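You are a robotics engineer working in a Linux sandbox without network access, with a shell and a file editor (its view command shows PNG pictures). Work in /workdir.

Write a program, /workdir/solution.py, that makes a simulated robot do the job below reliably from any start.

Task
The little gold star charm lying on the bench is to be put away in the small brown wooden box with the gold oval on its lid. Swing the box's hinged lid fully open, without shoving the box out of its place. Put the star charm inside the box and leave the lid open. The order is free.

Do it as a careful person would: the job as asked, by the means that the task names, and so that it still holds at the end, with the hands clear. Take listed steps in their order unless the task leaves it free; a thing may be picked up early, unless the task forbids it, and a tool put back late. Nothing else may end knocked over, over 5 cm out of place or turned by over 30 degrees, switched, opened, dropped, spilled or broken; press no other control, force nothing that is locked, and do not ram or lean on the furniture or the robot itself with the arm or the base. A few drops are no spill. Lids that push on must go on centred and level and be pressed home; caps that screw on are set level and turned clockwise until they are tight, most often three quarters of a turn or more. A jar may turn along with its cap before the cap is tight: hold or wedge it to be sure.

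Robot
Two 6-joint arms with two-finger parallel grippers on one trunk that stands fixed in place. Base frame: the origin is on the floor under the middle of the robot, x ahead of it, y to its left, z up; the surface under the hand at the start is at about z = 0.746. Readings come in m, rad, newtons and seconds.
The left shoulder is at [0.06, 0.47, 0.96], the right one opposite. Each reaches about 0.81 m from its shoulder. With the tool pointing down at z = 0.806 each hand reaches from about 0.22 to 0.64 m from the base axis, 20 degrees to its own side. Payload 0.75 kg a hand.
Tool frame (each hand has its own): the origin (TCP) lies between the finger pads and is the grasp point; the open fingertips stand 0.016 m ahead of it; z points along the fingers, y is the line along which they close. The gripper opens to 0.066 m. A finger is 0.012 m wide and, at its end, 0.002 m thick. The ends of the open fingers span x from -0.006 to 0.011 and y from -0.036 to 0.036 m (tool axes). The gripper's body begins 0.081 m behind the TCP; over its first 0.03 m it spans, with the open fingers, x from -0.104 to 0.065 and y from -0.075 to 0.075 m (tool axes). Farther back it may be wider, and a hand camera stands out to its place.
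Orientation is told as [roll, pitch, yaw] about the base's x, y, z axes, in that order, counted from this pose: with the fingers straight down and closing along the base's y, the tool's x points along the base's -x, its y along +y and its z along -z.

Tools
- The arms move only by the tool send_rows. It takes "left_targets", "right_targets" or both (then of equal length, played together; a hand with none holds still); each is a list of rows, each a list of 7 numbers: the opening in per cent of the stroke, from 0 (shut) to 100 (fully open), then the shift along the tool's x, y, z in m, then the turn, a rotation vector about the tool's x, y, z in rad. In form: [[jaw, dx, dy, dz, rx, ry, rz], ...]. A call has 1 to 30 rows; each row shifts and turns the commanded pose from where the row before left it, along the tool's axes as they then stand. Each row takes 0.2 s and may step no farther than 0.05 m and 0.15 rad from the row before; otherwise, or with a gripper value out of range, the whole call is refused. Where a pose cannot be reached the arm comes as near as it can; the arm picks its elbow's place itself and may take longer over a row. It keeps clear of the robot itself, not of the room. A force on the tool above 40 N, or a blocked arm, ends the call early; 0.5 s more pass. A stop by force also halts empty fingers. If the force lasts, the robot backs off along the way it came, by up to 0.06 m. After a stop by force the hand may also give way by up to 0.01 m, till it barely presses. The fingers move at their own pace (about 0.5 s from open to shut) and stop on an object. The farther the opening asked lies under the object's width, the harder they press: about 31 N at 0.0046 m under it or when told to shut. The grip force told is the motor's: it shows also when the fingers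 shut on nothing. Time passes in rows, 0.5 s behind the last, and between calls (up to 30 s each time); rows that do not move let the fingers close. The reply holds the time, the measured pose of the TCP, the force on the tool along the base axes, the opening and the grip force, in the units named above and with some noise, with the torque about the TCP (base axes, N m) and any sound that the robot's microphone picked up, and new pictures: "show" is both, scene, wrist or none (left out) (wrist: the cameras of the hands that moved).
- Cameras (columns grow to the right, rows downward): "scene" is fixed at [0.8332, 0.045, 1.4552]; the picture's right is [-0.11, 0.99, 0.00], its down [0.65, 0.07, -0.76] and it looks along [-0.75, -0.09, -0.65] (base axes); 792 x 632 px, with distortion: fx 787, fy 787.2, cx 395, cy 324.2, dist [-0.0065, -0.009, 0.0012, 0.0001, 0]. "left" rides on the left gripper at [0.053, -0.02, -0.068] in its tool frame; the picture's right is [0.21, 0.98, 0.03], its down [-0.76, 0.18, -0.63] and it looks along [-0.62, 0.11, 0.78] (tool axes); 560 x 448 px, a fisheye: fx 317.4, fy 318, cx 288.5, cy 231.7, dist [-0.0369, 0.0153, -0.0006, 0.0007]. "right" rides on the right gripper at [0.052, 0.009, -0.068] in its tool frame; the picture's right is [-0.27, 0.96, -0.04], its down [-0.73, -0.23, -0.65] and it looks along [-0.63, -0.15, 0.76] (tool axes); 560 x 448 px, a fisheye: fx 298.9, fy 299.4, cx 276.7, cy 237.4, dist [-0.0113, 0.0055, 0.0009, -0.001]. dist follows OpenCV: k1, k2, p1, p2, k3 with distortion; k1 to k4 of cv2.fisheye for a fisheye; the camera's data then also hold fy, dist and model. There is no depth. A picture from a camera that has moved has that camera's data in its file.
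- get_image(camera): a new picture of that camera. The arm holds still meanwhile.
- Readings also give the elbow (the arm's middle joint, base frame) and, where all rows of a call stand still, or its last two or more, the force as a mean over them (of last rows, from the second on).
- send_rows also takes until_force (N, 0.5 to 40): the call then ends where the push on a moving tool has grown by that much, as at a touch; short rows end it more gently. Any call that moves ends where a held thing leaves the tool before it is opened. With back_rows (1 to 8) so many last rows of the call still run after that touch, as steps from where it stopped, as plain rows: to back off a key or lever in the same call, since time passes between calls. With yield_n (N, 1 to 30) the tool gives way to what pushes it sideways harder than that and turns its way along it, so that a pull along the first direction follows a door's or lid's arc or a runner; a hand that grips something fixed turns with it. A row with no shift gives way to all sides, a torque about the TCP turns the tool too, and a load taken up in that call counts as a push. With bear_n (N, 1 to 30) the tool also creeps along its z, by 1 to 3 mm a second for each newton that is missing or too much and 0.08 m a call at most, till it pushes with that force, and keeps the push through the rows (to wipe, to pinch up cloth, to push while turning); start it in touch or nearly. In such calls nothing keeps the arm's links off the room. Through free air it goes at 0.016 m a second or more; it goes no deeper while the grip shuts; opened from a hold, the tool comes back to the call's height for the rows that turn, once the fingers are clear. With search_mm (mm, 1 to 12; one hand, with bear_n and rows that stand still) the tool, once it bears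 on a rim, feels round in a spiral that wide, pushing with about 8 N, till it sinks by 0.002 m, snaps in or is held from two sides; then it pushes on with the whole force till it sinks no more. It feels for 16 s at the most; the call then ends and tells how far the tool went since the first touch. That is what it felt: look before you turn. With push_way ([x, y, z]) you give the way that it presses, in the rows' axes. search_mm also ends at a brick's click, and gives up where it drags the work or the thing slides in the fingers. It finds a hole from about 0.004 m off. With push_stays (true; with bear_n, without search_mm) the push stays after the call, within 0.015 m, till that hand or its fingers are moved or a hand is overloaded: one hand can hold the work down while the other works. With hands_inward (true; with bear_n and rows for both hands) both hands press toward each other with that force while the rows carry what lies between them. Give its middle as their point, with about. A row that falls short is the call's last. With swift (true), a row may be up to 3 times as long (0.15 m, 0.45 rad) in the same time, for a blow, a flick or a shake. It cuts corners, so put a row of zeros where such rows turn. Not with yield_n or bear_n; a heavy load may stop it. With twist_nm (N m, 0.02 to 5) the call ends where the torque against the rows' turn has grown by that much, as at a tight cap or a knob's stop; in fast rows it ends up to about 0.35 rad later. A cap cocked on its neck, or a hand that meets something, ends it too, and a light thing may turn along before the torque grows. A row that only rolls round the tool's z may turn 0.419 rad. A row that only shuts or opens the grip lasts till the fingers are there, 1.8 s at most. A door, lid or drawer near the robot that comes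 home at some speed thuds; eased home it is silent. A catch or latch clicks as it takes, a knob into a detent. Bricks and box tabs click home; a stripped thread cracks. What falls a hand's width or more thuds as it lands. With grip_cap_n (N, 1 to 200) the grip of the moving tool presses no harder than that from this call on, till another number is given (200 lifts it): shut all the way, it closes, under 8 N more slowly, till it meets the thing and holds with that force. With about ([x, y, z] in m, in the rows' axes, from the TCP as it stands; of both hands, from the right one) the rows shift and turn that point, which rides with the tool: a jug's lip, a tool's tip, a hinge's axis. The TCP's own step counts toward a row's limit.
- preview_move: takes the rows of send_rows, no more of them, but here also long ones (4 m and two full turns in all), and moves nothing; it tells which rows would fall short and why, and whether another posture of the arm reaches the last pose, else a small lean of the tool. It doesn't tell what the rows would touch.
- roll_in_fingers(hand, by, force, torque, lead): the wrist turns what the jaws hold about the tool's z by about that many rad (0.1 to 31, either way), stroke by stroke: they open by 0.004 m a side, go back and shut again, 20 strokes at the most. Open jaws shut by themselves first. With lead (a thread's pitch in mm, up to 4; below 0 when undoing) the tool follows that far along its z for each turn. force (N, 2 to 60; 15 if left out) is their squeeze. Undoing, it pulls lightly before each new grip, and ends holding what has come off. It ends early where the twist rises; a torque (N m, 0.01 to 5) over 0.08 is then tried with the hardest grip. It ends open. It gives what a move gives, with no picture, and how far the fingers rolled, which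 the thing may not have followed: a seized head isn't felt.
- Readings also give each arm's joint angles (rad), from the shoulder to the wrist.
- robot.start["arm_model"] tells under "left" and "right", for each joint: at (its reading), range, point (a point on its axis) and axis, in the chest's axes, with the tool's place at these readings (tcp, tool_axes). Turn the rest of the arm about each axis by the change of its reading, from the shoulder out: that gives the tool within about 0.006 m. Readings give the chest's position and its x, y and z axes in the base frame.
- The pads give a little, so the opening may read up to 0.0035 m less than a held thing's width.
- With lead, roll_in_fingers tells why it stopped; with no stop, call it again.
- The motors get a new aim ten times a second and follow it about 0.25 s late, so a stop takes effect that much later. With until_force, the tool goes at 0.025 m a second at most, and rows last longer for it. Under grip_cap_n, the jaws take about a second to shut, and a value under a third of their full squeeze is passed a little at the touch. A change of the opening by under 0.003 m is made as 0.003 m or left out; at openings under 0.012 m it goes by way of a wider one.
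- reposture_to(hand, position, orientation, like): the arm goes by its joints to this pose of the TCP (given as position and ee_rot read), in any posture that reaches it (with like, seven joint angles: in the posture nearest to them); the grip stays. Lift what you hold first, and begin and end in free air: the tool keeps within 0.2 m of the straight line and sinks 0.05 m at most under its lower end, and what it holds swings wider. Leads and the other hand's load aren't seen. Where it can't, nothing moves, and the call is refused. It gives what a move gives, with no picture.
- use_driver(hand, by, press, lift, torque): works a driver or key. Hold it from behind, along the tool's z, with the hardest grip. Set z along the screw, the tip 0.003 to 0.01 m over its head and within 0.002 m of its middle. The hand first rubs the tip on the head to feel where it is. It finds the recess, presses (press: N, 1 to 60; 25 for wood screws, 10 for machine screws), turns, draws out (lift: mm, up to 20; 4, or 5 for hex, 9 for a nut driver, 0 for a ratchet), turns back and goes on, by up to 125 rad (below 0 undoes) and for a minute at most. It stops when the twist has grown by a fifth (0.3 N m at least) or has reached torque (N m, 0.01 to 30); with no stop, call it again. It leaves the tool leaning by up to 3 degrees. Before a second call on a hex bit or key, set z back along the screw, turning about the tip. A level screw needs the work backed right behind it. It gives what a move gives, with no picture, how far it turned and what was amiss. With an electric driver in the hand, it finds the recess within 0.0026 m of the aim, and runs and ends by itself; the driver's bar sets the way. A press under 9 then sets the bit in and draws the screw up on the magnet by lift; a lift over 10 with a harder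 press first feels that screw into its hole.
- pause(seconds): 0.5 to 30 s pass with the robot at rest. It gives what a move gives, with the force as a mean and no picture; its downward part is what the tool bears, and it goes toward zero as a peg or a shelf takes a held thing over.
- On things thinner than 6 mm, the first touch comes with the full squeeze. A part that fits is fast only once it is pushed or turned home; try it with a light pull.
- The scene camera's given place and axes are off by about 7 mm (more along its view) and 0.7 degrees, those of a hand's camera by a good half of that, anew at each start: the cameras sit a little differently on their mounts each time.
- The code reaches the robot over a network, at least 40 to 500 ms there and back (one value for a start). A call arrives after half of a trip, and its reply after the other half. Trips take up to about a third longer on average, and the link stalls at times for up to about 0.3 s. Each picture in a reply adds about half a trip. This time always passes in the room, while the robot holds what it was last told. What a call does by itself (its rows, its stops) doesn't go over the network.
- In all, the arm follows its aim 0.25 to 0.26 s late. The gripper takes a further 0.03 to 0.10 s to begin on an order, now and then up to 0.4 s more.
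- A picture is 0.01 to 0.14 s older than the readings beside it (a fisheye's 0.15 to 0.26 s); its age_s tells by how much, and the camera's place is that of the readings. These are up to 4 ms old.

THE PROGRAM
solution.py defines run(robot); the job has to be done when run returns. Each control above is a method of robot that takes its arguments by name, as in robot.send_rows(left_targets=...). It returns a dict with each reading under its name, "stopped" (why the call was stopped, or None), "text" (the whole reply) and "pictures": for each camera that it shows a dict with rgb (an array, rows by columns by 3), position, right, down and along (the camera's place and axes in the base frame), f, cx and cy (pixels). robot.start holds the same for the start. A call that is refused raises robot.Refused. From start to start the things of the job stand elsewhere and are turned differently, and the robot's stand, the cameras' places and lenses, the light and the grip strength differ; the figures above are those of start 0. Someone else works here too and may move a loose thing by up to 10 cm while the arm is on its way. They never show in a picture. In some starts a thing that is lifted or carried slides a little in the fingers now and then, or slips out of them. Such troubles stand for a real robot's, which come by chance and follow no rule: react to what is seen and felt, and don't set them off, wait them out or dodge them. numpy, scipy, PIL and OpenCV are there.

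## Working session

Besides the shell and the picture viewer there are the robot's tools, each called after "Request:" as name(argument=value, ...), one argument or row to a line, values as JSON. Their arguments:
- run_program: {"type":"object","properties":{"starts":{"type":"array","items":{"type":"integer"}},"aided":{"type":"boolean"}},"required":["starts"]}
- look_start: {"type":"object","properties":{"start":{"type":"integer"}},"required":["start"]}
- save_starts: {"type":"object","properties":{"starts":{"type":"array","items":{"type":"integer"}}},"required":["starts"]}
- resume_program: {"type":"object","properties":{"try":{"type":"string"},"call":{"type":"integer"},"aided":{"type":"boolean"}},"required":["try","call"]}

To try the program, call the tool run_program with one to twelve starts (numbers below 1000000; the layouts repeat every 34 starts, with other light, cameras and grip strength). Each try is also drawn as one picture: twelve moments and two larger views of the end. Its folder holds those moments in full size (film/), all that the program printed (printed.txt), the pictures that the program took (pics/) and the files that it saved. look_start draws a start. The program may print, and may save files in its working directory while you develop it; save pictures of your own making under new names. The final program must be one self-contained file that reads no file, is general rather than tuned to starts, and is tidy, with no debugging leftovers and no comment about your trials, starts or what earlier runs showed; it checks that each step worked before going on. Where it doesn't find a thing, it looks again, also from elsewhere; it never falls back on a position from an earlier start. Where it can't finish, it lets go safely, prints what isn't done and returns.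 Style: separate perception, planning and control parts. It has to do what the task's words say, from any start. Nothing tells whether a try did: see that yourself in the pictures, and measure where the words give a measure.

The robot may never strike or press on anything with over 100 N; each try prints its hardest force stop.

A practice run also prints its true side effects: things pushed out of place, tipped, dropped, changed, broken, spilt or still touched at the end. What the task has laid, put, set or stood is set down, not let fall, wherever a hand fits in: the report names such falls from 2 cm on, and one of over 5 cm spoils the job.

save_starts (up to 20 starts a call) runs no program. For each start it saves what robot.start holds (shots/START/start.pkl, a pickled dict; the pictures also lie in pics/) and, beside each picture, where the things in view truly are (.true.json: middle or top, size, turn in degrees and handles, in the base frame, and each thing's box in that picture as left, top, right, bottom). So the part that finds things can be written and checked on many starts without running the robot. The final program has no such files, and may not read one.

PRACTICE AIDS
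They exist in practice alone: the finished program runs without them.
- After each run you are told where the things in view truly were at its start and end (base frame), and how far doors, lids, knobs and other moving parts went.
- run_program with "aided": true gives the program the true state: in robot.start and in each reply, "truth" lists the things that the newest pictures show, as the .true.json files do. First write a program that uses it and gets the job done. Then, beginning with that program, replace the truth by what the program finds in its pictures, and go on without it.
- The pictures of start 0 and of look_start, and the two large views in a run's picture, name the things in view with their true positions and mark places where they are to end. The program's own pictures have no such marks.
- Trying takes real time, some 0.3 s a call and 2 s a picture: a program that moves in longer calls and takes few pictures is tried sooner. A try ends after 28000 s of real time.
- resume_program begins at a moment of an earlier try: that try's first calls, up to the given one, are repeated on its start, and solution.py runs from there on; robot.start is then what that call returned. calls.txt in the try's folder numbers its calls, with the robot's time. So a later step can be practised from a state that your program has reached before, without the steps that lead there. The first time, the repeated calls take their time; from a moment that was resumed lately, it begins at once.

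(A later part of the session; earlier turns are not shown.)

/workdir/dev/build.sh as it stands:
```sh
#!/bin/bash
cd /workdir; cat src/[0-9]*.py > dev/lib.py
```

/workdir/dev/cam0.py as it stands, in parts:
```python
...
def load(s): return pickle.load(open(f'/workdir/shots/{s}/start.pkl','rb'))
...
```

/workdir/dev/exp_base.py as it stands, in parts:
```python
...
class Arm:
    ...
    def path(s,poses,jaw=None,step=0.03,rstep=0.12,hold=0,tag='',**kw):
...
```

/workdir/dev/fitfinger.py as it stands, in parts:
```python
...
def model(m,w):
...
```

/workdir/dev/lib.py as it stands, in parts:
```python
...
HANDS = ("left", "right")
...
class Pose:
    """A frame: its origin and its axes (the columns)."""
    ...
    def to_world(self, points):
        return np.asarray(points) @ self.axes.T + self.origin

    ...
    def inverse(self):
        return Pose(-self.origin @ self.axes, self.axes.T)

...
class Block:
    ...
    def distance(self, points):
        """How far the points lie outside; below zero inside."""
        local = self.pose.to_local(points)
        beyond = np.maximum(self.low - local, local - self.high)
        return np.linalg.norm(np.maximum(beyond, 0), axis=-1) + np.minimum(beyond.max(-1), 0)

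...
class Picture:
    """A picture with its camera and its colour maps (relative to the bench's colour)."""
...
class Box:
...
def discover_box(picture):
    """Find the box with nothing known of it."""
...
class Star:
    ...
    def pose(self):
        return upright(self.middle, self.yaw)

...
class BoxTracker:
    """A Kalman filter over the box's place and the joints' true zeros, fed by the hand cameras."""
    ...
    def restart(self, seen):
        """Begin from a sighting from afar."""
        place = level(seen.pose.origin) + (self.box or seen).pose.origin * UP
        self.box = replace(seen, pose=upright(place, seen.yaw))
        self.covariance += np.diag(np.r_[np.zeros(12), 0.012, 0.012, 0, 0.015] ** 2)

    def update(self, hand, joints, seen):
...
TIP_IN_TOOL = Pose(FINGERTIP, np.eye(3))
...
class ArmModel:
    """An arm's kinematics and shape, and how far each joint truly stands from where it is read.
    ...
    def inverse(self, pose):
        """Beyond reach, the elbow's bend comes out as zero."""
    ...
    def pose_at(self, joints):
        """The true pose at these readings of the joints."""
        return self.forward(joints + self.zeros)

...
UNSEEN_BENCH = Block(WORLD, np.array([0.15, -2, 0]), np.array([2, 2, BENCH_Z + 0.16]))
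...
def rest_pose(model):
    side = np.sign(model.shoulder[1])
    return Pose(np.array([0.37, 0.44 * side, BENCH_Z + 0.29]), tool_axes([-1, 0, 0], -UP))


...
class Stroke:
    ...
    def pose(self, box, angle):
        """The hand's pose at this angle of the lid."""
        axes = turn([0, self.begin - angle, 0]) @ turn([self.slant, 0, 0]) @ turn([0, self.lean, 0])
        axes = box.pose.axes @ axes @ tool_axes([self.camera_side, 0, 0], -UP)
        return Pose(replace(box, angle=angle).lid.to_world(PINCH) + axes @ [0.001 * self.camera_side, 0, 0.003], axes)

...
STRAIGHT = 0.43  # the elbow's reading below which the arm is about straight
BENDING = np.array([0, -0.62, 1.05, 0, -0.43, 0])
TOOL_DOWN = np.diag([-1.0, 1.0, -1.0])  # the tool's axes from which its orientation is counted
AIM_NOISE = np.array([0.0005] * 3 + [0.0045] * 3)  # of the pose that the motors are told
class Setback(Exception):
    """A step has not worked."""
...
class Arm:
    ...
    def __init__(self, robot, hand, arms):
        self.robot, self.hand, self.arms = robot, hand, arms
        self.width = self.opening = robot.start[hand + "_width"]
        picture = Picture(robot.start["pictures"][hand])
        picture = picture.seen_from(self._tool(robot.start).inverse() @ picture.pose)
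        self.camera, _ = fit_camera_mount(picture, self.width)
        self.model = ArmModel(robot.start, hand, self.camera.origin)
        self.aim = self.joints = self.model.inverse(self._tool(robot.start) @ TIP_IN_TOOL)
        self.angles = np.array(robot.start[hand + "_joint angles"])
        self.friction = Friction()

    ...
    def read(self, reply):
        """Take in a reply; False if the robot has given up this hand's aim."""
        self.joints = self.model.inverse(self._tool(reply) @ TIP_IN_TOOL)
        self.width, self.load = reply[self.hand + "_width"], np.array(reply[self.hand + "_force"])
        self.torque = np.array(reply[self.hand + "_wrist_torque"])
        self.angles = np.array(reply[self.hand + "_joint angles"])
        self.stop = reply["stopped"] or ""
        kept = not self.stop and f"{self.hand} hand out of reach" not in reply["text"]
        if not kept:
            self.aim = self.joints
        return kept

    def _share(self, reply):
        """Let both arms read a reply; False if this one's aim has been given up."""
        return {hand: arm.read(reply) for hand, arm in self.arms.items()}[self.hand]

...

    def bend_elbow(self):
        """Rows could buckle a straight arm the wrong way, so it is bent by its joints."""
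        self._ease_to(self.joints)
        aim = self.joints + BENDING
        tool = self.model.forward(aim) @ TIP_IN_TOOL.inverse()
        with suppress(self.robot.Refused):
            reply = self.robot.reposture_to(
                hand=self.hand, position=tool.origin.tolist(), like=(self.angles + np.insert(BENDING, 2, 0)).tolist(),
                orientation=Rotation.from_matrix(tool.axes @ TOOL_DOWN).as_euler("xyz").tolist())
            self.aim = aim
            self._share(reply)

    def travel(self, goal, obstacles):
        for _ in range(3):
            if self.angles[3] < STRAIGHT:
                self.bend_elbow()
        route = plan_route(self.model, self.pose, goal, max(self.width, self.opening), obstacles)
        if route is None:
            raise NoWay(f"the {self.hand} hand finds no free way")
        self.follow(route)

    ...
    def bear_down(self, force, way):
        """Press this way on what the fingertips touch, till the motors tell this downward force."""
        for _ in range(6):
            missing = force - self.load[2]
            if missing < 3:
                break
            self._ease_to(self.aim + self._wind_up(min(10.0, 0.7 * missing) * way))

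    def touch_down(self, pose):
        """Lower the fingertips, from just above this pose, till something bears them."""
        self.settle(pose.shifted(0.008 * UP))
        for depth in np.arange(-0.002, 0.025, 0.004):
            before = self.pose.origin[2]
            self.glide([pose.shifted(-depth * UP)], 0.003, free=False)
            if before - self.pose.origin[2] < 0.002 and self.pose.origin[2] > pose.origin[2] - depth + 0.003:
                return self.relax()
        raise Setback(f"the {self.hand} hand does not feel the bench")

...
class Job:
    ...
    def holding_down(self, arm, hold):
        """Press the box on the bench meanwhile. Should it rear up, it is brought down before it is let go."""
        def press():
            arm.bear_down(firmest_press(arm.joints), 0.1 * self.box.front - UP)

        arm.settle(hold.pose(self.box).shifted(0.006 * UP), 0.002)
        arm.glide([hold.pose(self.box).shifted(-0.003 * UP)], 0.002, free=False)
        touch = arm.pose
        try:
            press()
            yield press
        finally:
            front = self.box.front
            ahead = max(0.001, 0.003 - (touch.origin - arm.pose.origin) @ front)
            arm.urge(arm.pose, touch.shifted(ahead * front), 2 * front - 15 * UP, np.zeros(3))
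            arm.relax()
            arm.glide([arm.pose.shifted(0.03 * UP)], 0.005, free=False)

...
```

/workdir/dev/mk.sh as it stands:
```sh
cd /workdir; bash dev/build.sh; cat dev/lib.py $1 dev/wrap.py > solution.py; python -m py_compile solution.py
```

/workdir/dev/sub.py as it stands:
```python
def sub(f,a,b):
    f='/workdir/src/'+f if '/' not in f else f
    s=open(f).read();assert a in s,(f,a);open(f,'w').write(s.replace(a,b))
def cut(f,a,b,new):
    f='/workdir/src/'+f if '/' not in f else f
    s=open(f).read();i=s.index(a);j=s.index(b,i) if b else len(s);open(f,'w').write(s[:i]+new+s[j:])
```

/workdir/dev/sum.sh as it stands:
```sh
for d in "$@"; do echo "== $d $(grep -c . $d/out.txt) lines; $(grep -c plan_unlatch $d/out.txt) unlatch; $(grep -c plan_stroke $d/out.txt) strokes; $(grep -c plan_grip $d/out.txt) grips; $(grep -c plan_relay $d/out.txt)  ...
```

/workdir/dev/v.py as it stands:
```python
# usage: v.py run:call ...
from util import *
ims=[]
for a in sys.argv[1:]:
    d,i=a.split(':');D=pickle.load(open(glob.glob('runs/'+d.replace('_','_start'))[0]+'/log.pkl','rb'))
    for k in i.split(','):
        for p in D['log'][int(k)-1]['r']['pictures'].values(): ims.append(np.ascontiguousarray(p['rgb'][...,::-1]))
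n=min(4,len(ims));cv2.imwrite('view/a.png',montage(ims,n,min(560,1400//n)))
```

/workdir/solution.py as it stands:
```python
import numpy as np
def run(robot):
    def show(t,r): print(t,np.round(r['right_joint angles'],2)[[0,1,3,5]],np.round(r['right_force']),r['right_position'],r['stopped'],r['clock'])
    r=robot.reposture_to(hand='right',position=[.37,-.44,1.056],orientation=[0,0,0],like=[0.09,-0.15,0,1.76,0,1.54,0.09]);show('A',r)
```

```bash
cd /workdir && cat > dev/ed.py <<'E'
from sub import *
sub('30_arm.py','''BENDING = np.array([0, -0.62, 1.05, 0, -0.43, 0])
''','''REST_POSTURE = [0.1, -0.15, 0.0, 1.75, 0.0, 1.55, 0.1]  # either arm's readings in its rest pose
''')
cut('30_arm.py','    def bend_elbow','        route = plan_route','''    def fold(self):
        """Rows could buckle a straight arm the wrong way, so it goes to its rest pose by its joints."""
        rest = rest_pose(self.model)
        position = (rest @ TIP_IN_TOOL.inverse()).origin.tolist()
        with suppress(self.robot.Refused):
            reply = self.robot.reposture_to(hand=self.hand, position=position, orientation=[0, 0, 0], like=REST_POSTURE)
            self.aim = self.model.inverse(rest)
            self._share(reply)

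    def travel(self, goal, obstacles):
        if self.elbow < STRAIGHT and UNSEEN_BENCH.distance(self.pose.origin) > 0.05:
            self.fold()
''')
sub('30_arm.py','self.angles = np.array(robot.start[hand + "_joint angles"])','self.elbow = robot.start[hand + "_joint angles"][3]')
sub('30_arm.py','self.angles = np.array(reply[self.hand + "_joint angles"])','self.elbow = reply[self.hand + "_joint angles"][3]')
sub('30_arm.py','''            if before - self.pose.origin[2] < 0.002 and self.pose.origin[2] > pose.origin[2] - depth + 0.003:
''','''            sunk, lag = before - self.pose.origin[2], self.pose.origin[2] - pose.origin[2] + depth
            if (sunk < 0.002 and lag > 0.003) or (self.load[2] > 17 and lag > 0.0015):
''')
E
cd dev && python ed.py && cd .. && grep -n "\.angles" src/*.py; bash dev/mk.sh; awk 'length>120' dev/lib.py; ls runs/046_start87/pics | tail -3; python dev/v.py 046_87:$(grep 'k star_in_box' runs/046_start87/out.txt | tail -1 | awk '{print $3}')
```

```text
221_left.png
229_left.json
229_left.png
```

View /workdir/view/a.png

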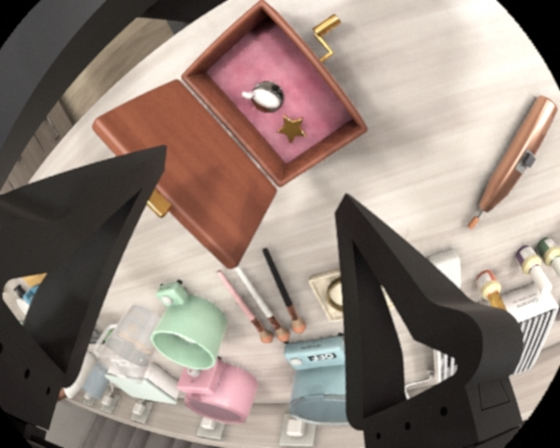

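Request:
run_program(
  starts=[53,42,69,70,82,83],
  aided=true,
)

```text
start 53: the program ran to its end; ended at 374 s after 167 calls; force stops 0; side effects: none; picture: runs/049_start53/film.png
truly, at the start (base frame, m): music box lid middle [0.307, 0.155, 0.819], turned to -0.0 degrees (shut 0.0, open 100.0); star charm middle [0.266, 0.054, 0.755], turned 93.0 degrees; music box middle [0.307, 0.155, 0.783], turned -166.0 degrees; music box crank middle [0.275, 0.211, 0.781], turned to 0.5 degrees (shut 0.0, open 360.0); nail drill switch middle [0.443, 0.357, 0.781], slid to 0.0 (shut 0.0, open 0.008); nail drill middle [0.446, 0.354, 0.764], turned -45.0 degrees; loose nail tip middle [0.448, 0.476, 0.754], turned 47.0 degrees; brush washer key middle [0.493, -0.132, 0.779], slid to -0.0 (shut 0.0, open 0.002); gel brush middle [0.571, 0.469, 0.831], turned -90.0 degrees; gel brush middle [0.571, 0.496, 0.831], turned -90.0 degrees; loose nail tip middle [0.519, 0.453, 0.754], turned -70.0 degrees; nail drill bit middle [0.508, 0.292, 0.763], turned to 0.0 degrees (shut 0.0, open 360.0); make-up brush middle [0.546, 0.039, 0.762], turned -6.0 degrees; emery board middle [0.483, 0.563, 0.754], turned -87.0 degrees; nail polish cap middle [0.596, 0.408, 0.807], turned -115.0 degrees; gel brush pot middle [0.571, 0.483, 0.794], turned -90.0 degrees
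truly, at the end (base frame, m): 
truly, parts that move: music box lid turns from 0 (shut) to 100 (open) degrees: -0 at the start, -0 to 99.8 on the way, 99.8 at the end; music box crank turns from 0 (shut) to 360 (open) degrees: 0.5 at the start, 0.5 to 6.8 on the way, 6.8 at the end; nail drill switch slides from 0 (shut) to 8 (open) mm: 0 at the start, 0 to 0 on the way, 0 at the end; brush washer key slides from 0 (shut) to 2 (open) mm: -0 at the start, -0 to -0 on the way, -0 at the end; nail drill bit turns from 0 (shut) to 360 (open) degrees: 0 at the start, 0 to 0 on the way, 0 at the end; bag sealer arm turns from 0 (shut) to 18 (open) degrees: -0 at the start, -0 to -0 on the way, -0 at the end; music box swan turns from 0 (shut) to 360 (open) degrees: 10.1 at the start, 10.1 to 10.1 on the way, 10.1 at the end; brush washer mat turns from 0 (shut) to 360 (open) degrees: -0 at the start, -0 to -0 on the way, -0 at the end
The lid is open and the star lies in the box.

start 42: the program ran to its end; ended at 141 s after 78 calls; force stops 0; side effects: none; picture: runs/049_start42/film.png
truly, at the start (base frame, m): music box lid middle [0.382, 0.213, 0.826], turned to 9.1 degrees (shut 0.0, open 100.0); star charm middle [0.368, -0.005, 0.755], turned -41.0 degrees; music box middle [0.382, 0.212, 0.783], turned 10.0 degrees; nail drill switch middle [0.471, 0.307, 0.782], slid to 0.0 (shut 0.0, open 0.008); music box swan middle [0.382, 0.212, 0.787], turned to 0.0 degrees (shut 0.0, open 360.0); nail polish cap middle [0.539, 0.3, 0.807], turned -61.0 degrees; music box crank middle [0.41, 0.154, 0.782], turned to 0.5 degrees (shut 0.0, open 360.0); gel brush middle [0.559, 0.446, 0.832], turned -92.0 degrees; nail drill middle [0.472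, 0.304, 0.765], turned -66.0 degrees; gel brush middle [0.56, 0.473, 0.832], turned -92.0 degrees; nail polish cap middle [0.585, 0.338, 0.807], turned -102.0 degrees; nail polish cap middle [0.582, 0.384, 0.807], turned -116.0 degrees; nail polish bottle middle [0.539, 0.3, 0.775], turned -61.0 degrees; brush washer key middle [0.464, -0.153, 0.78], slid to -0.0 (shut 0.0, open 0.002); loose nail tip middle [0.472, 0.442, 0.754], turned 33.0 degrees; loose nail tip middle [0.507, 0.431, 0.754], turned -72.0 degrees
truly, at the end (base frame, m): music box lid middle [0.372, 0.265, 0.858], turned to 97.2 degrees (shut 0.0, open 100.0); star charm middle [0.345, 0.222, 0.783], turned -4.0 degrees; music box middle [0.381, 0.214, 0.783], turned 10.0 degrees; bag sealer arm middle [0.371, -0.542, 0.818], turned to -0.0 degrees (shut 0.0, open 18.0); gel brush middle [0.559, 0.446, 0.832], turned -92.0 degrees; gel brush middle [0.56, 0.473, 0.832], turned -92.0 degrees; bag sealer middle [0.371, -0.56, 0.778], turned -92.0 degrees; loose nail tip middle [0.472, 0.442, 0.754], turned 33.0 degrees; packing board middle [0.293, -0.538, 0.764], turned -91.0 degrees; nail drill switch middle [0.471, 0.307, 0.782], slid to 0.0 (shut 0.0, open 0.008); gel brush pot middle [0.559, 0.46, 0.794], turned -92.0 degrees; nail polish cap middle [0.582, 0.384, 0.807], turned -116.0 degrees; nail polish cap middle [0.539, 0.3, 0.807], turned -61.0 degrees; water jug middle [0.511, -0.303, 0.814], turned -112.0 degrees; loose nail tip middle [0.507, 0.431, 0.754], turned -72.0 degrees; nail drill middle [0.472, 0.304, 0.765], turned -66.0 degrees
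truly, parts that move: music box lid turns from 0 (shut) to 100 (open) degrees: 9.1 at the start, 8.9 to 97.2 on the way, 97.2 at the end; nail drill switch slides from 0 (shut) to 8 (open) mm: 0 at the start, 0 to 0 on the way, 0 at the end; music box swan turns from 0 (shut) to 360 (open) degrees: 0 at the start, -0.1 to 0 on the way, -0.1 at the end; music box crank turns from 0 (shut) to 360 (open) degrees: 0.5 at the start, 0.5 to 2 on the way, 2 at the end; brush washer key slides from 0 (shut) to 2 (open) mm: -0 at the start, -0 to -0 on the way, -0 at the end; nail drill bit turns from 0 (shut) to 360 (open) degrees: 0 at the start, 0 to 0 on the way, 0 at the end; bag sealer arm turns from 0 (shut) to 18 (open) degrees: -0 at the start, -0 to -0 on the way, -0 at the end; brush washer mat turns from 0 (shut) to 360 (open) degrees: -0 at the start, -0 to -0 on the way, -0 at the end
The lid is open and the star lies in the box.

start 69: the program ran to its end; ended at 359 s after 167 calls; force stops 0; side effects: none; picture: runs/049_start69/film.png
truly, at the start (base frame, m): music box lid middle [0.329, 0.004, 0.822], turned to -0.0 degrees (shut 0.0, open 100.0); star charm middle [0.398, -0.161, 0.757], turned 63.0 degrees; music box middle [0.329, 0.004, 0.785], turned 98.0 degrees; music box crank middle [0.388, 0.03, 0.784], turned to 0.5 degrees (shut 0.0, open 360.0); ring middle [0.463, 0.177, 0.761], turned -68.0 degrees; nail drill bit middle [0.364, 0.264, 0.766], turned to 0.0 degrees (shut 0.0, open 360.0); brush washer key middle [0.477, -0.147, 0.782], slid to -0.0 (shut 0.0, open 0.002); bangle middle [0.5, 0.132, 0.763], turned -68.0 degrees; ring dish middle [0.494, 0.147, 0.76], turned -68.0 degrees; ring middle [0.497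, 0.192, 0.762], turned -68.0 degrees; water jug middle [0.488, -0.301, 0.817], turned -79.0 degrees; make-up brush middle [0.51, 0.032, 0.764], turned 4.0 degrees; felt cleaning pad middle [0.505, 0.252, 0.768]; brush washer mat middle [0.543, -0.128, 0.788], turned to -0.0 degrees (shut 0.0, open 360.0); make-up brush middle [0.513, 0.002, 0.764], turned 4.0 degrees; brush washer middle [0.529, -0.132, 0.793], turned -74.0 degrees
truly, at the end (base frame, m): music box lid middle [0.277, -0.004, 0.86], turned to 98.2 degrees (shut 0.0, open 100.0); star charm middle [0.326, -0.028, 0.785], turned 152.0 degrees; music box middle [0.329, 0.006, 0.785], turned 100.0 degrees; gel brush middle [0.489, 0.473, 0.834], turned -86.0 degrees; gel brush middle [0.487, 0.5, 0.834], turned -86.0 degrees; bag sealer arm middle [0.401, -0.53, 0.821], turned to -0.0 degrees (shut 0.0, open 18.0); nail polish cap middle [0.518, 0.413, 0.809], turned -110.0 degrees; nail drill switch middle [0.384, 0.354, 0.784], slid to 0.0 (shut 0.0, open 0.008); gel brush pot middle [0.488, 0.486, 0.797], turned -86.0 degrees; nail polish cap middle [0.521, 0.377, 0.809], turned -83.0 degrees; loose nail tip middle [0.402, 0.46, 0.757], turned 39.0 degrees; nail drill middle [0.383, 0.35, 0.767], turned -102.0 degrees; nail polish cap middle [0.523, 0.341, 0.809], turned -64.0 degrees; water jug middle [0.488, -0.301, 0.817], turned -79.0 degrees; loose nail tip middle [0.438, 0.453, 0.757], turned -66.0 degrees; packing board middle [0.322, -0.533, 0.766], turned -86.0 degrees
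truly, parts that move: music box lid turns from 0 (shut) to 100 (open) degrees: -0 at the start, -0 to 98.2 on the way, 98.2 at the end; music box crank turns from 0 (shut) to 360 (open) degrees: 0.5 at the start, 0.5 to 2 on the way, 2 at the end; nail drill bit turns from 0 (shut) to 360 (open) degrees: 0 at the start, 0 to 0 on the way, 0 at the end; brush washer key slides from 0 (shut) to 2 (open) mm: -0 at the start, -0 to -0 on the way, -0 at the end; brush washer mat turns from 0 (shut) to 360 (open) degrees: -0 at the start, -0 to -0 on the way, -0 at the end; nail drill switch slides from 0 (shut) to 8 (open) mm: 0 at the start, 0 to 0 on the way, 0 at the end; ultrasonic cleaner key slides from 0 (shut) to 2 (open) mm: -0 at the start, -0 to -0 on the way, -0 at the end; bag sealer arm turns from 0 (shut) to 18 (open) degrees: -0 at the start, -0 to -0 on the way, -0 at the end
Setback: the right hand was stopped: out of reach.
The lid is open and the star lies in the box.

start 70: the program ran to its end; ended at 308 s after 150 calls; force stops 0; side effects: none; picture: runs/049_start70/film.png
truly, at the start (base frame, m): music box lid middle [0.349, -0.005, 0.819], turned to -0.0 degrees (shut 0.0, open 100.0); star charm middle [0.335, -0.085, 0.754], turned -44.0 degrees; music box middle [0.349, -0.004, 0.782], turned -38.0 degrees; music box crank middle [0.324, -0.064, 0.781], turned to 0.5 degrees (shut 0.0, open 360.0); ring middle [0.506, 0.121, 0.758], turned -90.0 degrees; nail drill bit middle [0.493, 0.186, 0.763], turned to 0.0 degrees (shut 0.0, open 360.0); bangle middle [0.524, 0.062, 0.76], turned -90.0 degrees; ring dish middle [0.524, 0.08, 0.757], turned -90.0 degrees; nail drill switch middle [0.481, 0.277, 0.781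], slid to 0.0 (shut 0.0, open 0.008); ring middle [0.544, 0.12, 0.759], turned -90.0 degrees; brush washer key middle [0.503, -0.152, 0.779], slid to -0.0 (shut 0.0, open 0.002); nail drill middle [0.481, 0.273, 0.764], turned -83.0 degrees; make-up brush middle [0.522, -0.027, 0.761], turned -5.0 degrees; felt cleaning pad middle [0.551, 0.191, 0.765]; make-up brush middle [0.52, -0.057, 0.761], turned -5.0 degrees; make-up brush middle [0.517, -0.087, 0.761], turned -5.0 degrees
truly, at the end (base frame, m): music box lid middle [0.387, 0.04, 0.857], turned to 99.3 degrees (shut 0.0, open 100.0); star charm middle [0.394, -0.015, 0.782], turned 13.0 degrees; music box middle [0.356, -0.003, 0.782], turned -36.0 degrees; bag sealer arm middle [0.326, -0.565, 0.818], turned to -0.0 degrees (shut 0.0, open 18.0); packing board middle [0.248, -0.556, 0.801], turned -95.0 degrees; water jug middle [0.514, -0.319, 0.814], turned -157.0 degrees; bag sealer middle [0.324, -0.582, 0.777], turned -95.0 degrees; tin of wax middle [0.518, -0.489, 0.768], turned -95.0 degrees; tin of wax middle [0.524, -0.414, 0.768], turned -95.0 degrees; nail drill switch middle [0.481, 0.277, 0.781], slid to 0.0 (shut 0.0, open 0.008); nail drill middle [0.481, 0.273, 0.764], turned -83.0 degrees; nail polish cap middle [0.583, 0.277, 0.806], turned -73.0 degrees; lash comb middle [0.45, -0.638, 0.758], turned -95.0 degrees; nail polish bottle middle [0.589, 0.348, 0.775], turned -119.0 degrees; cuticle pusher middle [0.48, -0.641, 0.759], turned -95.0 degrees; steel tool tray middle [0.48, -0.641, 0.757], turned -95.0 degrees
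truly, parts that move: music box lid turns from 0 (shut) to 100 (open) degrees: -0 at the start, -0 to 99.4 on the way, 99.3 at the end; music box crank turns from 0 (shut) to 360 (open) degrees: 0.5 at the start, 0.5 to 6.8 on the way, 6.8 at the end; nail drill bit turns from 0 (shut) to 360 (open) degrees: 0 at the start, 0 to 0 on the way, 0 at the end; nail drill switch slides from 0 (shut) to 8 (open) mm: 0 at the start, 0 to 0 on the way, 0 at the end; brush washer key slides from 0 (shut) to 2 (open) mm: -0 at the start, -0 to -0 on the way, -0 at the end; brush washer mat turns from 0 (shut) to 360 (open) degrees: -0 at the start, -0 to -0 on the way, -0 at the end; bag sealer arm turns from 0 (shut) to 18 (open) degrees: -0 at the start, -0 to -0 on the way, -0 at the end; music box swan turns from 0 (shut) to 360 (open) degrees: -0.1 at the start, -0.2 to 11.8 on the way, 11.8 at the end
The lid is open and the star lies in the box.

start 82: the program ran to its end; ended at 375 s after 186 calls; force stops 1, the hardest at 40 N; side effects: none; picture: runs/049_start82/film.png
truly, at the start (base frame, m): music box lid middle [0.422, 0.0, 0.811], turned to -0.0 degrees (shut 0.0, open 100.0); star charm middle [0.314, -0.091, 0.746], turned -92.0 degrees; music box middle [0.422, 0.0, 0.774], turned 134.0 degrees; music box crank middle [0.455, 0.055, 0.773], turned to 0.5 degrees (shut 0.0, open 360.0); brush washer key middle [0.561, -0.152, 0.771], slid to -0.0 (shut 0.0, open 0.002); nail drill bit middle [0.45, 0.205, 0.754], turned to 0.0 degrees (shut 0.0, open 360.0); nail drill switch middle [0.448, 0.296, 0.773], slid to 0.0 (shut 0.0, open 0.008); water jug middle [0.575, -0.339, 0.806], turned -109.0 degrees; nail drill middle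 [0.448, 0.293, 0.756], turned -89.0 degrees; brush washer mat middle [0.616, -0.193, 0.776], turned to -0.0 degrees (shut 0.0, open 360.0); brush washer middle [0.604, -0.184, 0.781], turned -126.0 degrees; bangle middle [0.526, 0.068, 0.751], turned -126.0 degrees; ring dish middle [0.536, 0.081, 0.749], turned -126.0 degrees; ring middle [0.545, 0.125, 0.75], turned -126.0 degrees; make-up brush middle [0.585, -0.06, 0.753], turned 1.0 degrees; make-up brush middle [0.598, -0.1, 0.753], turned -10.0 degrees
truly, at the end (base frame, m): music box lid middle [0.388, -0.04, 0.849], turned to 100.0 degrees (shut 0.0, open 100.0); star charm middle [0.387, 0.009, 0.774], turned -136.0 degrees; music box middle [0.426, -0.002, 0.774], turned 135.0 degrees; bag sealer arm middle [0.448, -0.586, 0.809], turned to -0.0 degrees (shut 0.0, open 18.0); packing board middle [0.37, -0.586, 0.793], turned -88.0 degrees; gel brush middle [0.583, 0.438, 0.823], turned -89.0 degrees; gel brush middle [0.583, 0.412, 0.823], turned -89.0 degrees; nail drill switch middle [0.448, 0.296, 0.773], slid to 0.0 (shut 0.0, open 0.008); loose nail tip middle [0.496, 0.403, 0.745], turned 36.0 degrees; emery board middle [0.493, 0.503, 0.745], turned -86.0 degrees; nail drill middle [0.448, 0.293, 0.756], turned -89.0 degrees; water jug middle [0.575, -0.339, 0.806], turned -109.0 degrees; gel brush pot middle [0.583, 0.425, 0.786], turned -89.0 degrees; bag sealer middle [0.448, -0.604, 0.769], turned -89.0 degrees; loose nail tip middle [0.532, 0.394, 0.745], turned -69.0 degrees; emery board middle [0.527, 0.519, 0.745], turned -96.0 degrees
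truly, parts that move: music box lid turns from 0 (shut) to 100 (open) degrees: -0 at the start, -0 to 100 on the way, 100 at the end; music box crank turns from 0 (shut) to 360 (open) degrees: 0.5 at the start, 0.5 to 2.7 on the way, 2.7 at the end; brush washer key slides from 0 (shut) to 2 (open) mm: -0 at the start, -0 to -0 on the way, -0 at the end; nail drill bit turns from 0 (shut) to 360 (open) degrees: 0 at the start, 0 to 0 on the way, 0 at the end; nail drill switch slides from 0 (shut) to 8 (open) mm: 0 at the start, 0 to 0 on the way, 0 at the end; brush washer mat turns from 0 (shut) to 360 (open) degrees: -0 at the start, -0 to -0 on the way, -0 at the end; bag sealer arm turns from 0 (shut) to 18 (open) degrees: -0 at the start, -0 to -0 on the way, -0 at the end; ultrasonic cleaner key slides from 0 (shut) to 2 (open) mm: -0 at the start, -0 to -0 on the way, -0 at the end
The lid is open and the star lies in the box.

start 83: the program ran to its end; ended at 321 s after 148 calls; force stops 0; side effects: none; picture: runs/049_start83/film.png
truly, at the start (base frame, m): music box lid middle [0.402, -0.022, 0.827], turned to -0.0 degrees (shut 0.0, open 100.0); star charm middle [0.338, -0.234, 0.762], turned 143.0 degrees; music box middle [0.402, -0.022, 0.79], turned 7.0 degrees; brush washer key middle [0.485, -0.165, 0.787], slid to -0.0 (shut 0.0, open 0.002); music box crank middle [0.426, -0.082, 0.789], turned to 0.5 degrees (shut 0.0, open 360.0); water jug middle [0.549, -0.292, 0.822], turned -75.0 degrees; brush washer mat middle [0.547, -0.137, 0.793], turned to -0.0 degrees (shut 0.0, open 360.0); brush washer middle [0.534, -0.143, 0.798], turned -66.0 degrees; nail drill bit middle [0.386, 0.26, 0.771], turned to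 0.0 degrees (shut 0.0, open 360.0); bangle middle [0.561, 0.104, 0.768], turned -93.0 degrees; ring middle [0.547, 0.163, 0.767], turned -93.0 degrees; ring dish middle [0.562, 0.122, 0.766], turned -93.0 degrees; make-up brush middle [0.575, 0.017, 0.769], turned 3.0 degrees; ring middle [0.582, 0.162, 0.767], turned -93.0 degrees; make-up brush middle [0.577, -0.013, 0.769], turned 3.0 degrees; make-up brush middle [0.578, -0.043, 0.769], turned 3.0 degrees
truly, at the end (base frame, m): music box lid middle [0.398, 0.034, 0.865], turned to 99.2 degrees (shut 0.0, open 100.0); star charm middle [0.367, -0.007, 0.79], turned 61.0 degrees; music box middle [0.406, -0.019, 0.79], turned 8.0 degrees; bag sealer arm middle [0.452, -0.542, 0.826], turned to -0.0 degrees (shut 0.0, open 18.0); nail drill switch middle [0.444, 0.331, 0.789], slid to 0.0 (shut 0.0, open 0.008); packing board middle [0.373, -0.543, 0.771], turned -87.0 degrees; nail drill middle [0.442, 0.328, 0.772], turned -130.0 degrees; loose nail tip middle [0.478, 0.448, 0.762], turned 38.0 degrees; bag sealer middle [0.452, -0.56, 0.785], turned -87.0 degrees; loose nail tip middle [0.514, 0.439, 0.762], turned -67.0 degrees; emery board middle [0.473, 0.547, 0.761], turned -84.0 degrees; water jug middle [0.549, -0.292, 0.822], turned -75.0 degrees; nail drill bit middle [0.386, 0.26, 0.771], turned to 0.0 degrees (shut 0.0, open 360.0); emery board middle [0.506, 0.565, 0.761], turned 86.0 degrees; nail polish bottle middle [0.596, 0.326, 0.783], turned -65.0 degrees; tin of wax middle [0.632, -0.441, 0.776], turned -87.0 degrees
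truly, parts that move: music box lid turns from 0 (shut) to 100 (open) degrees: -0 at the start, -0 to 99.4 on the way, 99.2 at the end; brush washer key slides from 0 (shut) to 2 (open) mm: -0 at the start, -0 to -0 on the way, -0 at the end; music box crank turns from 0 (shut) to 360 (open) degrees: 0.5 at the start, 0.5 to 4.9 on the way, 4.9 at the end; brush washer mat turns from 0 (shut) to 360 (open) degrees: -0 at the start, -0 to -0 on the way, -0 at the end; nail drill bit turns from 0 (shut) to 360 (open) degrees: 0 at the start, 0 to 0 on the way, 0 at the end; nail drill switch slides from 0 (shut) to 8 (open) mm: 0 at the start, 0 to 0 on the way, 0 at the end; ultrasonic cleaner key slides from 0 (shut) to 2 (open) mm: -0 at the start, -0 to -0 on the way, -0 at the end; music box swan turns from 0 (shut) to 360 (open) degrees: -0 at the start, -0.4 to -0 on the way, -0.4 at the end
The lid is open and the star lies in the box.
```

```bash
cd /workdir; bash dev/sum.sh runs/049_start53; grep -B3 -A2 '!!' runs/049_start82/out.txt runs/049_start69/out.txt -h | sed -E 's/ +/ /g; s/ star.*//' | cut -c1-170; echo; grep -B3 -A7 'k held' runs/049_start42/out.txt | sed -E 's/ +/ /g; s/ star.*//' | cut -c1-170; grep 'sight .* lid 9' runs/049_start42/out.txt | sed -E 's/.*\] lid ([0-9.]+) box.*/\1/' | tr '\n' ' '; grep -n "FULLY\|LID_STOP\|1.745\|radians(100)" src/*.py
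```

```text
== runs/049_start53 170 lines; 1 unlatch; 3 strokes; 2 grips; 1 relays; maxtilt  t0 star
lid 99.8 box [0.308, 0.153, 0.783] -167.0 t0 star [0.343, 0.149, 0.783] t0
 k tab_height 61 813.4 w 65.2 tq 0.9 Fz -2 lid 1.8 box [0.422, 0.0, 0.774] 135.0 t0
62 l set_jaws<twist_lid_up<unlatch at [442.4 48.4 784.7] w 65.9 F [ 23. -21. -7.] lid 2.3 box [0.422, 0.0, 0.774] 135.0 t0
63 l set_jaws<leave_straddle<unlatch at [442.4 48.4 784.7] w 65.9 F [ 23. -22. -8.] lid 2.3 box [0.422, 0.0, 0.774] 135.0 t0
 !! 64 stopped in row 13 (left hand): the force on the tool passed [] None
65 l glide<leave_straddle<unlatch at [456.8 51.1 846.5] miss [-0.3 1.3 1.2] w 65.9 F [ 28. -25. -1.] lid 2.4 box [0.422, 0.0, 0.774] 135.0 t0
66 r _ease_to<urge<holding_down at [439. -60.1 819.2] w 0.0 F [-14. -15. 18.] lid 2.3 box [0.422, 0.0, 0.774] 135.0 t0
--
40 r glide<holding_down<__enter__ at [298. -55.3 822.9] miss [ 1.4 -0.7 -0. ] w 0.0 F [-1. 2. 5.] lid 0.0 box [0.328, 0.004, 0.785] 99.0 t0
41 r _ease_to<bear_down<press at [296.2 -61. 810.1] w 0.0 F [-1. 0. 3.] lid 0.0 box [0.328, 0.004, 0.785] 99.0 t0
42 r _ease_to<bear_down<press at [294.2 -66.3 798.9] w 0.0 F [0. 3. 7.] lid 0.0 box [0.328, 0.004, 0.785] 99.0 t0
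 !! 43 None [('right hand out of reach, approached as far as the arm can', "row 1 (row 1: the arm would meet the robot's body; short by 0.011 m and 0.017 rad)")] None
 !! Setback 43 the right hand was stopped: out of reach
44 r _ease_to<urge<holding_down at [294.1 -65.5 801. ] w 0.0 F [-1. -5. -5.] lid 0.0 box [0.328, 0.004, 0.785] 99.0 t0
45 r _ease_to<relax<holding_down at [292.3 -66.1 799.6] w 0.0 F [-1. -5. 3.] lid 0.0 box [0.328, 0.004, 0.785] 99.0 t0

30 l glide<swing_lid<open_lid at [374.3 204.4 890.9] miss [-0.4 0.3 -0.4] w 35.9 F [ 1. -4. 5.] lid 52.6 box [0.381, 0.212, 0.783] 10.0 t0
31 l set_jaws<swing_lid<open_lid at [375.3 203.7 889.2] w 15.9 F [ 4. -4. 3.] lid 50.1 box [0.381, 0.213, 0.783] 10.0 t0
32 l glide<carry_lid<swing_lid at [364.5 262.7 907.4] miss [-1.1 0.7 0.5] w 15.9 F [14. -7. -2.] lid 91.4 box [0.381, 0.214, 0.783] 10.0 t0
 k held 33 0.81 guess 95.0 seen 92.2 lid 91.4 box [0.381, 0.214, 0.783] 10.0 t0
34 l glide<carry_lid<swing_lid at [362.9 272.9 908.4] miss [ 0.3 -0.9 2.8] w 15.9 F [14. -6. -3.] lid 97.2 box [0.381, 0.214, 0.783] 10.0 t0
35 l set_jaws<swing_lid<open_lid at [363.1 272.6 909.2] w 35.9 F [12. -4. -3.] lid 97.2 box [0.381, 0.214, 0.783] 10.0 t0
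36 l glide<swing_lid<open_lid at [359.6 290.7 946.7] miss [ 0. -1.5 2.8] w 35.9 F [ -0. -1. -10.] lid 97.2 box [0.381, 0.214, 0.783] 10.0 t0
 sight 37 left 0.83 [ 2.6 1.1 -2.3] [ 0.3 -0.1 -0.3] lid 99.6 box [376.3 213.5 754.5] -81.0 lid 97.2 box [0.381, 0.214, 0.783] 10.0 t0
 k locate_star 40 [380.7 -15.3 757.5] 1.32 
 k plan_grip 40 Grip(hand='left', corner=0, lean=np.float64(-0.30000000000000004), opening=0.044) cpu2
41 l travel<travel<home_in at [360.9 0.1 834.8] miss [ 0.7 3.7 -6.7] w 44.0 F [-9. 16. 2.] lid 97.2 box [0.381, 0.214, 0.783] 10.0 t0
10.5 11.0 10.9 99.6 99.5 99.2 98.0 src/12_box.py:13:FULLY_OPEN = np.radians(100)
src/12_box.py:240:    for angles in ((0.03, 0.25), (0.6, 1.1, FULLY_OPEN)):
src/21_plan.py:157:    way = FULLY_OPEN - box.angle
```

```bash
cd /workdir && sed -n '/^class Hold/,/^def firmest/p' src/21_plan.py | head -90; grep -n "" runs/049_start69/out.txt | sed -n '1,200p' | grep -e 'sight' -e 'holding_down' -e bear_down -e plan_unlatch | head -30 | sed -E 's/^[0-9]+://; s/ +/ /g; s/ star.*//' | cut -c1-150
```

```text
class Hold:
    """Shut fingertips set on the lid just in front of the hinge, where pressing holds the box but not the lid."""
    hand: str
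    axes: np.ndarray
    end: int  # of the hinge, along the box's y

    def pose(self, box):
        corners = (np.vstack([finger_section(0, side, 0) for side in (-1, 1)]) - FINGERTIP) @ self.axes.T
        lowest = np.average(corners, axis=0, weights=np.exp(-corners[:, 2] / 0.0005))
        return Pose(box.lid.to_world([0.006, 0.05 * self.end, LID[1][2]]) - lowest, self.axes)


def firmest_press(joints):
 sight 6 right 0.91 [-28.8 21.1 26.5] [ 4.7 4.7 -1.3] lid -0.6 box [339.3 -10. 752.4] 7.9 lid -0.0 box [0.329, 0.004, 0.785] 98.0 t0
 sight 10 left 0.9 [-7.4 -0.2 5.3] [-2.5 -0.4 1. ] lid 0.3 box [327.6 0.7 751. ] 8.4 lid -0.0 box [0.329, 0.004, 0.785] 98.0 t0
 sight 14 left 0.84 [-5.9 2.3 -7.2] [ 0.7 -0. 0.3] lid 2.0 box [321.9 0.7 752.8] 9.3 lid -0.0 box [0.329, 0.004, 0.785] 98.0 t0
 k plan_unlatch 14 Straddle(hand='left', camera_side=-1, wall=1, lean=-0.07) 
 sight 22 right 0.82 [ 18.3 -12.9 -3.6] [-0. 0.7 -2.7] lid -0.0 box [341.6 -10. 752.4] 6.8 lid -0.0 box [0.329, 0.004, 0.785] 98.0 t0
 sight 24 right 0.86 [ 0. -0.2 -0.9] [-0.2 -0. 0.6] lid -0.0 box [341.5 -9.8 752.1] 7.2 lid -0.0 box [0.329, 0.004, 0.785] 98.0 t0
 sight 30 left 0.78 [-18.2 9.6 3.3] [-0.1 -0. 2.1] lid -0.0 box [323.7 -0.5 752.1] 9.7 lid -0.0 box [0.329, 0.004, 0.785] 98.0 t0
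 sight 32 left 0.87 [0.3 0.2 0.4] [-0. -0.1 -0.1] lid -0.0 box [323.7 -0.2 752.3] 9.6 lid -0.0 box [0.329, 0.004, 0.785] 98.0 t0
 sight 34 left 0.85 [-0.5 0.2 0.1] [ 0. -0. -0.1] lid -0.0 box [323.3 0. 752.4] 9.5 lid -0.0 box [0.329, 0.004, 0.785] 98.0 t0
 sight 38 left 0.86 [-0.2 0.4 0.3] [-0. -0.1 0.1] lid 0.0 box [322.9 0.5 752.5] 9.6 lid 0.0 box [0.328, 0.004, 0.785] 99.0 t0
39 r glide<settle<holding_down at [297.5 -54.5 831.8] miss [ 0.9 0.2 -0.2] w 0.0 F [ -2. -13. 1.] lid 0.0 box [0.328, 0.004, 0.785] 99.0 t0
40 r glide<holding_down<__enter__ at [298. -55.3 822.9] miss [ 1.4 -0.7 -0. ] w 0.0 F [-1. 2. 5.] lid 0.0 box [0.328, 0.004, 0.785] 99.0 t0
41 r _ease_to<bear_down<press at [296.2 -61. 810.1] w 0.0 F [-1. 0. 3.] lid 0.0 box [0.328, 0.004, 0.785] 99.0 t0
42 r _ease_to<bear_down<press at [294.2 -66.3 798.9] w 0.0 F [0. 3. 7.] lid 0.0 box [0.328, 0.004, 0.785] 99.0 t0
44 r _ease_to<urge<holding_down at [294.1 -65.5 801. ] w 0.0 F [-1. -5. -5.] lid 0.0 box [0.328, 0.004, 0.785] 99.0 t0
45 r _ease_to<relax<holding_down at [292.3 -66.1 799.6] w 0.0 F [-1. -5. 3.] lid 0.0 box [0.328, 0.004, 0.785] 99.0 t0
46 r glide<holding_down<__enter__ at [290.5 -71.2 820.3] miss [-2. -5.1 -9.2] w 0.0 F [ 1. -1. -9.] lid 0.0 box [0.328, 0.004, 0.785] 99.0 t0
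 sight 53 left 0.83 [ 0.8 2. -2.1] [ 0.3 -0.1 0.3] lid 1.3 box [324.1 0.3 752. ] 10.2 lid 0.0 box [0.329, 0.006, 0.785] 99.0 t0
 k plan_unlatch 53 Straddle(hand='left', camera_side=-1, wall=1, lean=0.0) 
 sight 62 right 0.93 [16.8 -8. -0.3] [-0.2 0.3 -2.7] lid -0.0 box [341.4 -7.1 752.2] 7.6 lid 0.0 box [0.329, 0.006, 0.785] 99.0 t0
 sight 64 right 0.87 [-0.3 0.5 -0.4] [0.1 0.4 0.1] lid -0.0 box [341.5 -6.6 752.2] 7.7 lid 0.0 box [0.329, 0.006, 0.785] 99.0 t0
 sight 70 left 0.8 [-16.5 6.7 0.2] [-0. -0.1 2.6] lid -0.0 box [324.9 0.1 752.2] 10.3 lid 0.0 box [0.329, 0.006, 0.785] 99.0 t0
 sight 72 left 0.88 [0.5 0.9 0.3] [ 0. -0.2 -0.1] lid -0.0 box [325. 1. 752.4] 10.2 lid 0.0 box [0.329, 0.006, 0.785] 99.0 t0
 sight 74 left 0.85 [-0.6 -0.5 0.2] [-0.1 -0.1 -0.1] lid -0.0 box [324.3 0.7 752.5] 10.1 lid 0.0 box [0.329, 0.006, 0.785] 99.0 t0
 sight 77 left 0.85 [-0. 1. 0.2] [-0. -0. 0.3] lid -0.0 box [324.2 1.7 752.6] 10.3 lid 0.0 box [0.329, 0.007, 0.785] 99.0 t0
78 r glide<settle<holding_down at [303.2 -52.6 833.5] miss [1.5 1.6 0.8] w 0.0 F [ -4. -15. 1.] lid 0.0 box [0.329, 0.007, 0.785] 99.0 t0
79 r glide<holding_down<__enter__ at [302.2 -52.9 824.8] miss [0.4 1.2 1. ] w 0.0 F [-1. -1. 8.] lid 0.0 box [0.329, 0.007, 0.786] 99.0 t0
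80 r _ease_to<bear_down<press at [302.2 -52.8 824.6] w 0.0 F [ 2. 7. 19.] lid 0.0 box [0.329, 0.007, 0.786] 99.0 t0
81 r _ease_to<bear_down<press at [302.2 -52.7 824.5] w 0.0 F [ 0. 2. 20.] lid 0.0 box [0.329, 0.007, 0.786] 99.0 t0
82 r _ease_to<bear_down<press at [302.1 -52.7 824.4] w 0.0 F [ 2. 7. 25.] lid 0.0 box [0.329, 0.007, 0.786] 99.0 t0
```

```bash
cd /workdir && cat src/14_track.py; for d in runs/04[0-9]_*; do [ -f $d/out.txt ] && grep 'sight' $d/out.txt | sed -E 's/\[ */[/g; s/ +/ /g' | awk -v d=$d '{gsub(/[\[\]]/,""); n=sqrt($5*$5+$6*$6); if(seen[$3]++ && n>10) printf "%s:%s %s %.0f; ",substr(d,6),$2,substr($3,1,1),n}'; done
```

```text
# ---- keeping track

ZERO_SPREAD = [0.025, 0.015, 0.015, 0.07, 0.04, 0.04]  # how far each joint may stand from its reading


class BoxTracker:
    """A Kalman filter over the box's place and the joints' true zeros, fed by the hand cameras."""

    def __init__(self, models):
        self.models, self.box, self.calibrated = models, None, set()
        self.covariance = np.diag(np.r_[ZERO_SPREAD, ZERO_SPREAD, 0, 0, 0.01, 0] ** 2)

    def restart(self, seen):
        """Begin from a sighting from afar."""
        place = level(seen.pose.origin) + (self.box or seen).pose.origin * UP
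        self.box = replace(seen, pose=upright(place, seen.yaw))
        self.covariance += np.diag(np.r_[np.zeros(12), 0.012, 0.012, 0, 0.015] ** 2)

    def update(self, hand, joints, seen):
        model, first = self.models[hand], 6 * HANDS.index(hand)
        middle = Pose(seen.pose.to_local(seen.lid.to_world(LID[1] * [0.5, 0, 1])), np.eye(3))
        in_hand = model.pose_at(joints).inverse() @ seen.pose @ middle
        place, drift = self.box.pose, [0.002, 0.002, 0.0005, 0.015]
        allowed = 1.0 if hand in self.calibrated else 4.0
        if (np.linalg.norm(level(seen.pose.origin - place.origin)) > 0.012 * allowed
                or seen.front @ self.box.front < np.cos(0.08 * allowed)):
            place, drift = upright(level(seen.pose.origin) + place.origin * UP, seen.yaw), [0.1, 0.1, 0.0005, 0.5]
        self.covariance += np.diag(np.r_[np.full(12, 0.0015), drift] ** 2)
        whitening = np.linalg.inv(np.linalg.cholesky(self.covariance))

        def place_after(step):
            return place.nudged(np.r_[step[12:15], 0, 0, step[15]])

        def misses(step):
            by_hand, by_box = model.pose_at(joints + step[first:first + 6]) @ in_hand, place_after(step) @ middle
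            return np.r_[whitening @ step, (by_hand.origin - by_box.origin) / 0.0004,
                         rotvec_of(by_hand.axes @ by_box.axes.T) / 0.01]

        fit = least_squares(misses, np.zeros(16), method="lm")
        self.covariance = np.linalg.inv(fit.jac.T @ fit.jac)
        model.zeros = model.zeros + fit.x[first:first + 6]
        self.box = replace(seen, pose=place_after(fit.x))
        self.calibrated.add(hand)


042_start44:70 l 12; 046_start78:27 r 10; 046_start78:55 l 12; 049_start69:22 r 22; 049_start69:30 l 21; 049_start69:62 r 19; 049_start69:70 l 18; 049_start69:157 r 21; 
```

```bash
cd /workdir && cat > dev/ed.py <<'E'
from sub import *
sub('14_track.py','''        model.zeros = model.zeros + fit.x[first:first + 6]
''','''        for each, change in zip(HANDS, fit.x[:12].reshape(2, 6)):
            self.models[each].zeros += change
''')
sub('30_arm.py','''        for _ in range(6):
            missing = force''','''        height = self.pose.origin[2]
        for _ in range(6):
            missing = force''')
sub('30_arm.py','''min(10.0, 0.7 * missing) * way))
''','''min(10.0, 0.7 * missing) * way))
            if self.pose.origin[2] < height - 0.01:
                raise Setback(f"nothing bears the {self.hand} hand")
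''')
sub('40_job.py','''        try:
            press()
            yield press''','''        press()
        try:
            yield press''')
E
cp dev/lib.py dev/lib_old.py; cd dev && python ed.py && cd .. && bash dev/build.sh && cat > dev/r1.py <<'E'
from util import *
import lib_old,os
R={0:[],1:[]};A={0:[],1:[]}
for d in sorted(glob.glob('runs/04[0-9]_*')):
    if not os.path.exists(d+'/log.pkl'): continue
    D=pickle.load(open(d+'/log.pkl','rb'))
    if 'scene' not in D['log'][0]['r']['pictures']: continue
    first=discover_box(Picture(D['log'][0]['r']['pictures']['scene']))
    if first is None: continue
    for k,L in enumerate((lib_old,lib)):
        M={h:ArmModel(D['start'],h,np.array([.05,0,-.07])) for h in HANDS};T=L.BoxTracker(M);T.restart(first);q={};prev=None
        for e in D['log']:
            if 'q' in e: q[e['h']]=e['q']
            if 'box' in e:
                h=e['h'];seen=Box(M[h].pose_at(q[h])@Pose(*e['pose']).inverse()@Pose(*e['box'][:2]),e['box'][2])
                top=lambda b:b.pose.to_world([0,0,.07])
                if h in T.calibrated: (R if h!=prev else A)[k].append(np.linalg.norm(top(seen)-top(T.box))*1e3)
                T.update(h,q[h],seen);prev=h
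for k in R: print(['old','new'][k],'hand change',len(R[k]),np.percentile(R[k],[50,75,90,97,100]),'same hand',np.percentile(A[k],[50,90,100]))
E
python dev/r1.py
```

```text
old hand change 61 [ 6.17  8.28 12.75 21.22 23.39] same hand [1.4  4.53 9.74]
new hand change 61 [3.22 4.48 5.97 9.33 9.95] same hand [1.4  4.54 9.64]
```

```bash
cd /workdir && bash dev/mk.sh && echo built
```

```text
built
```

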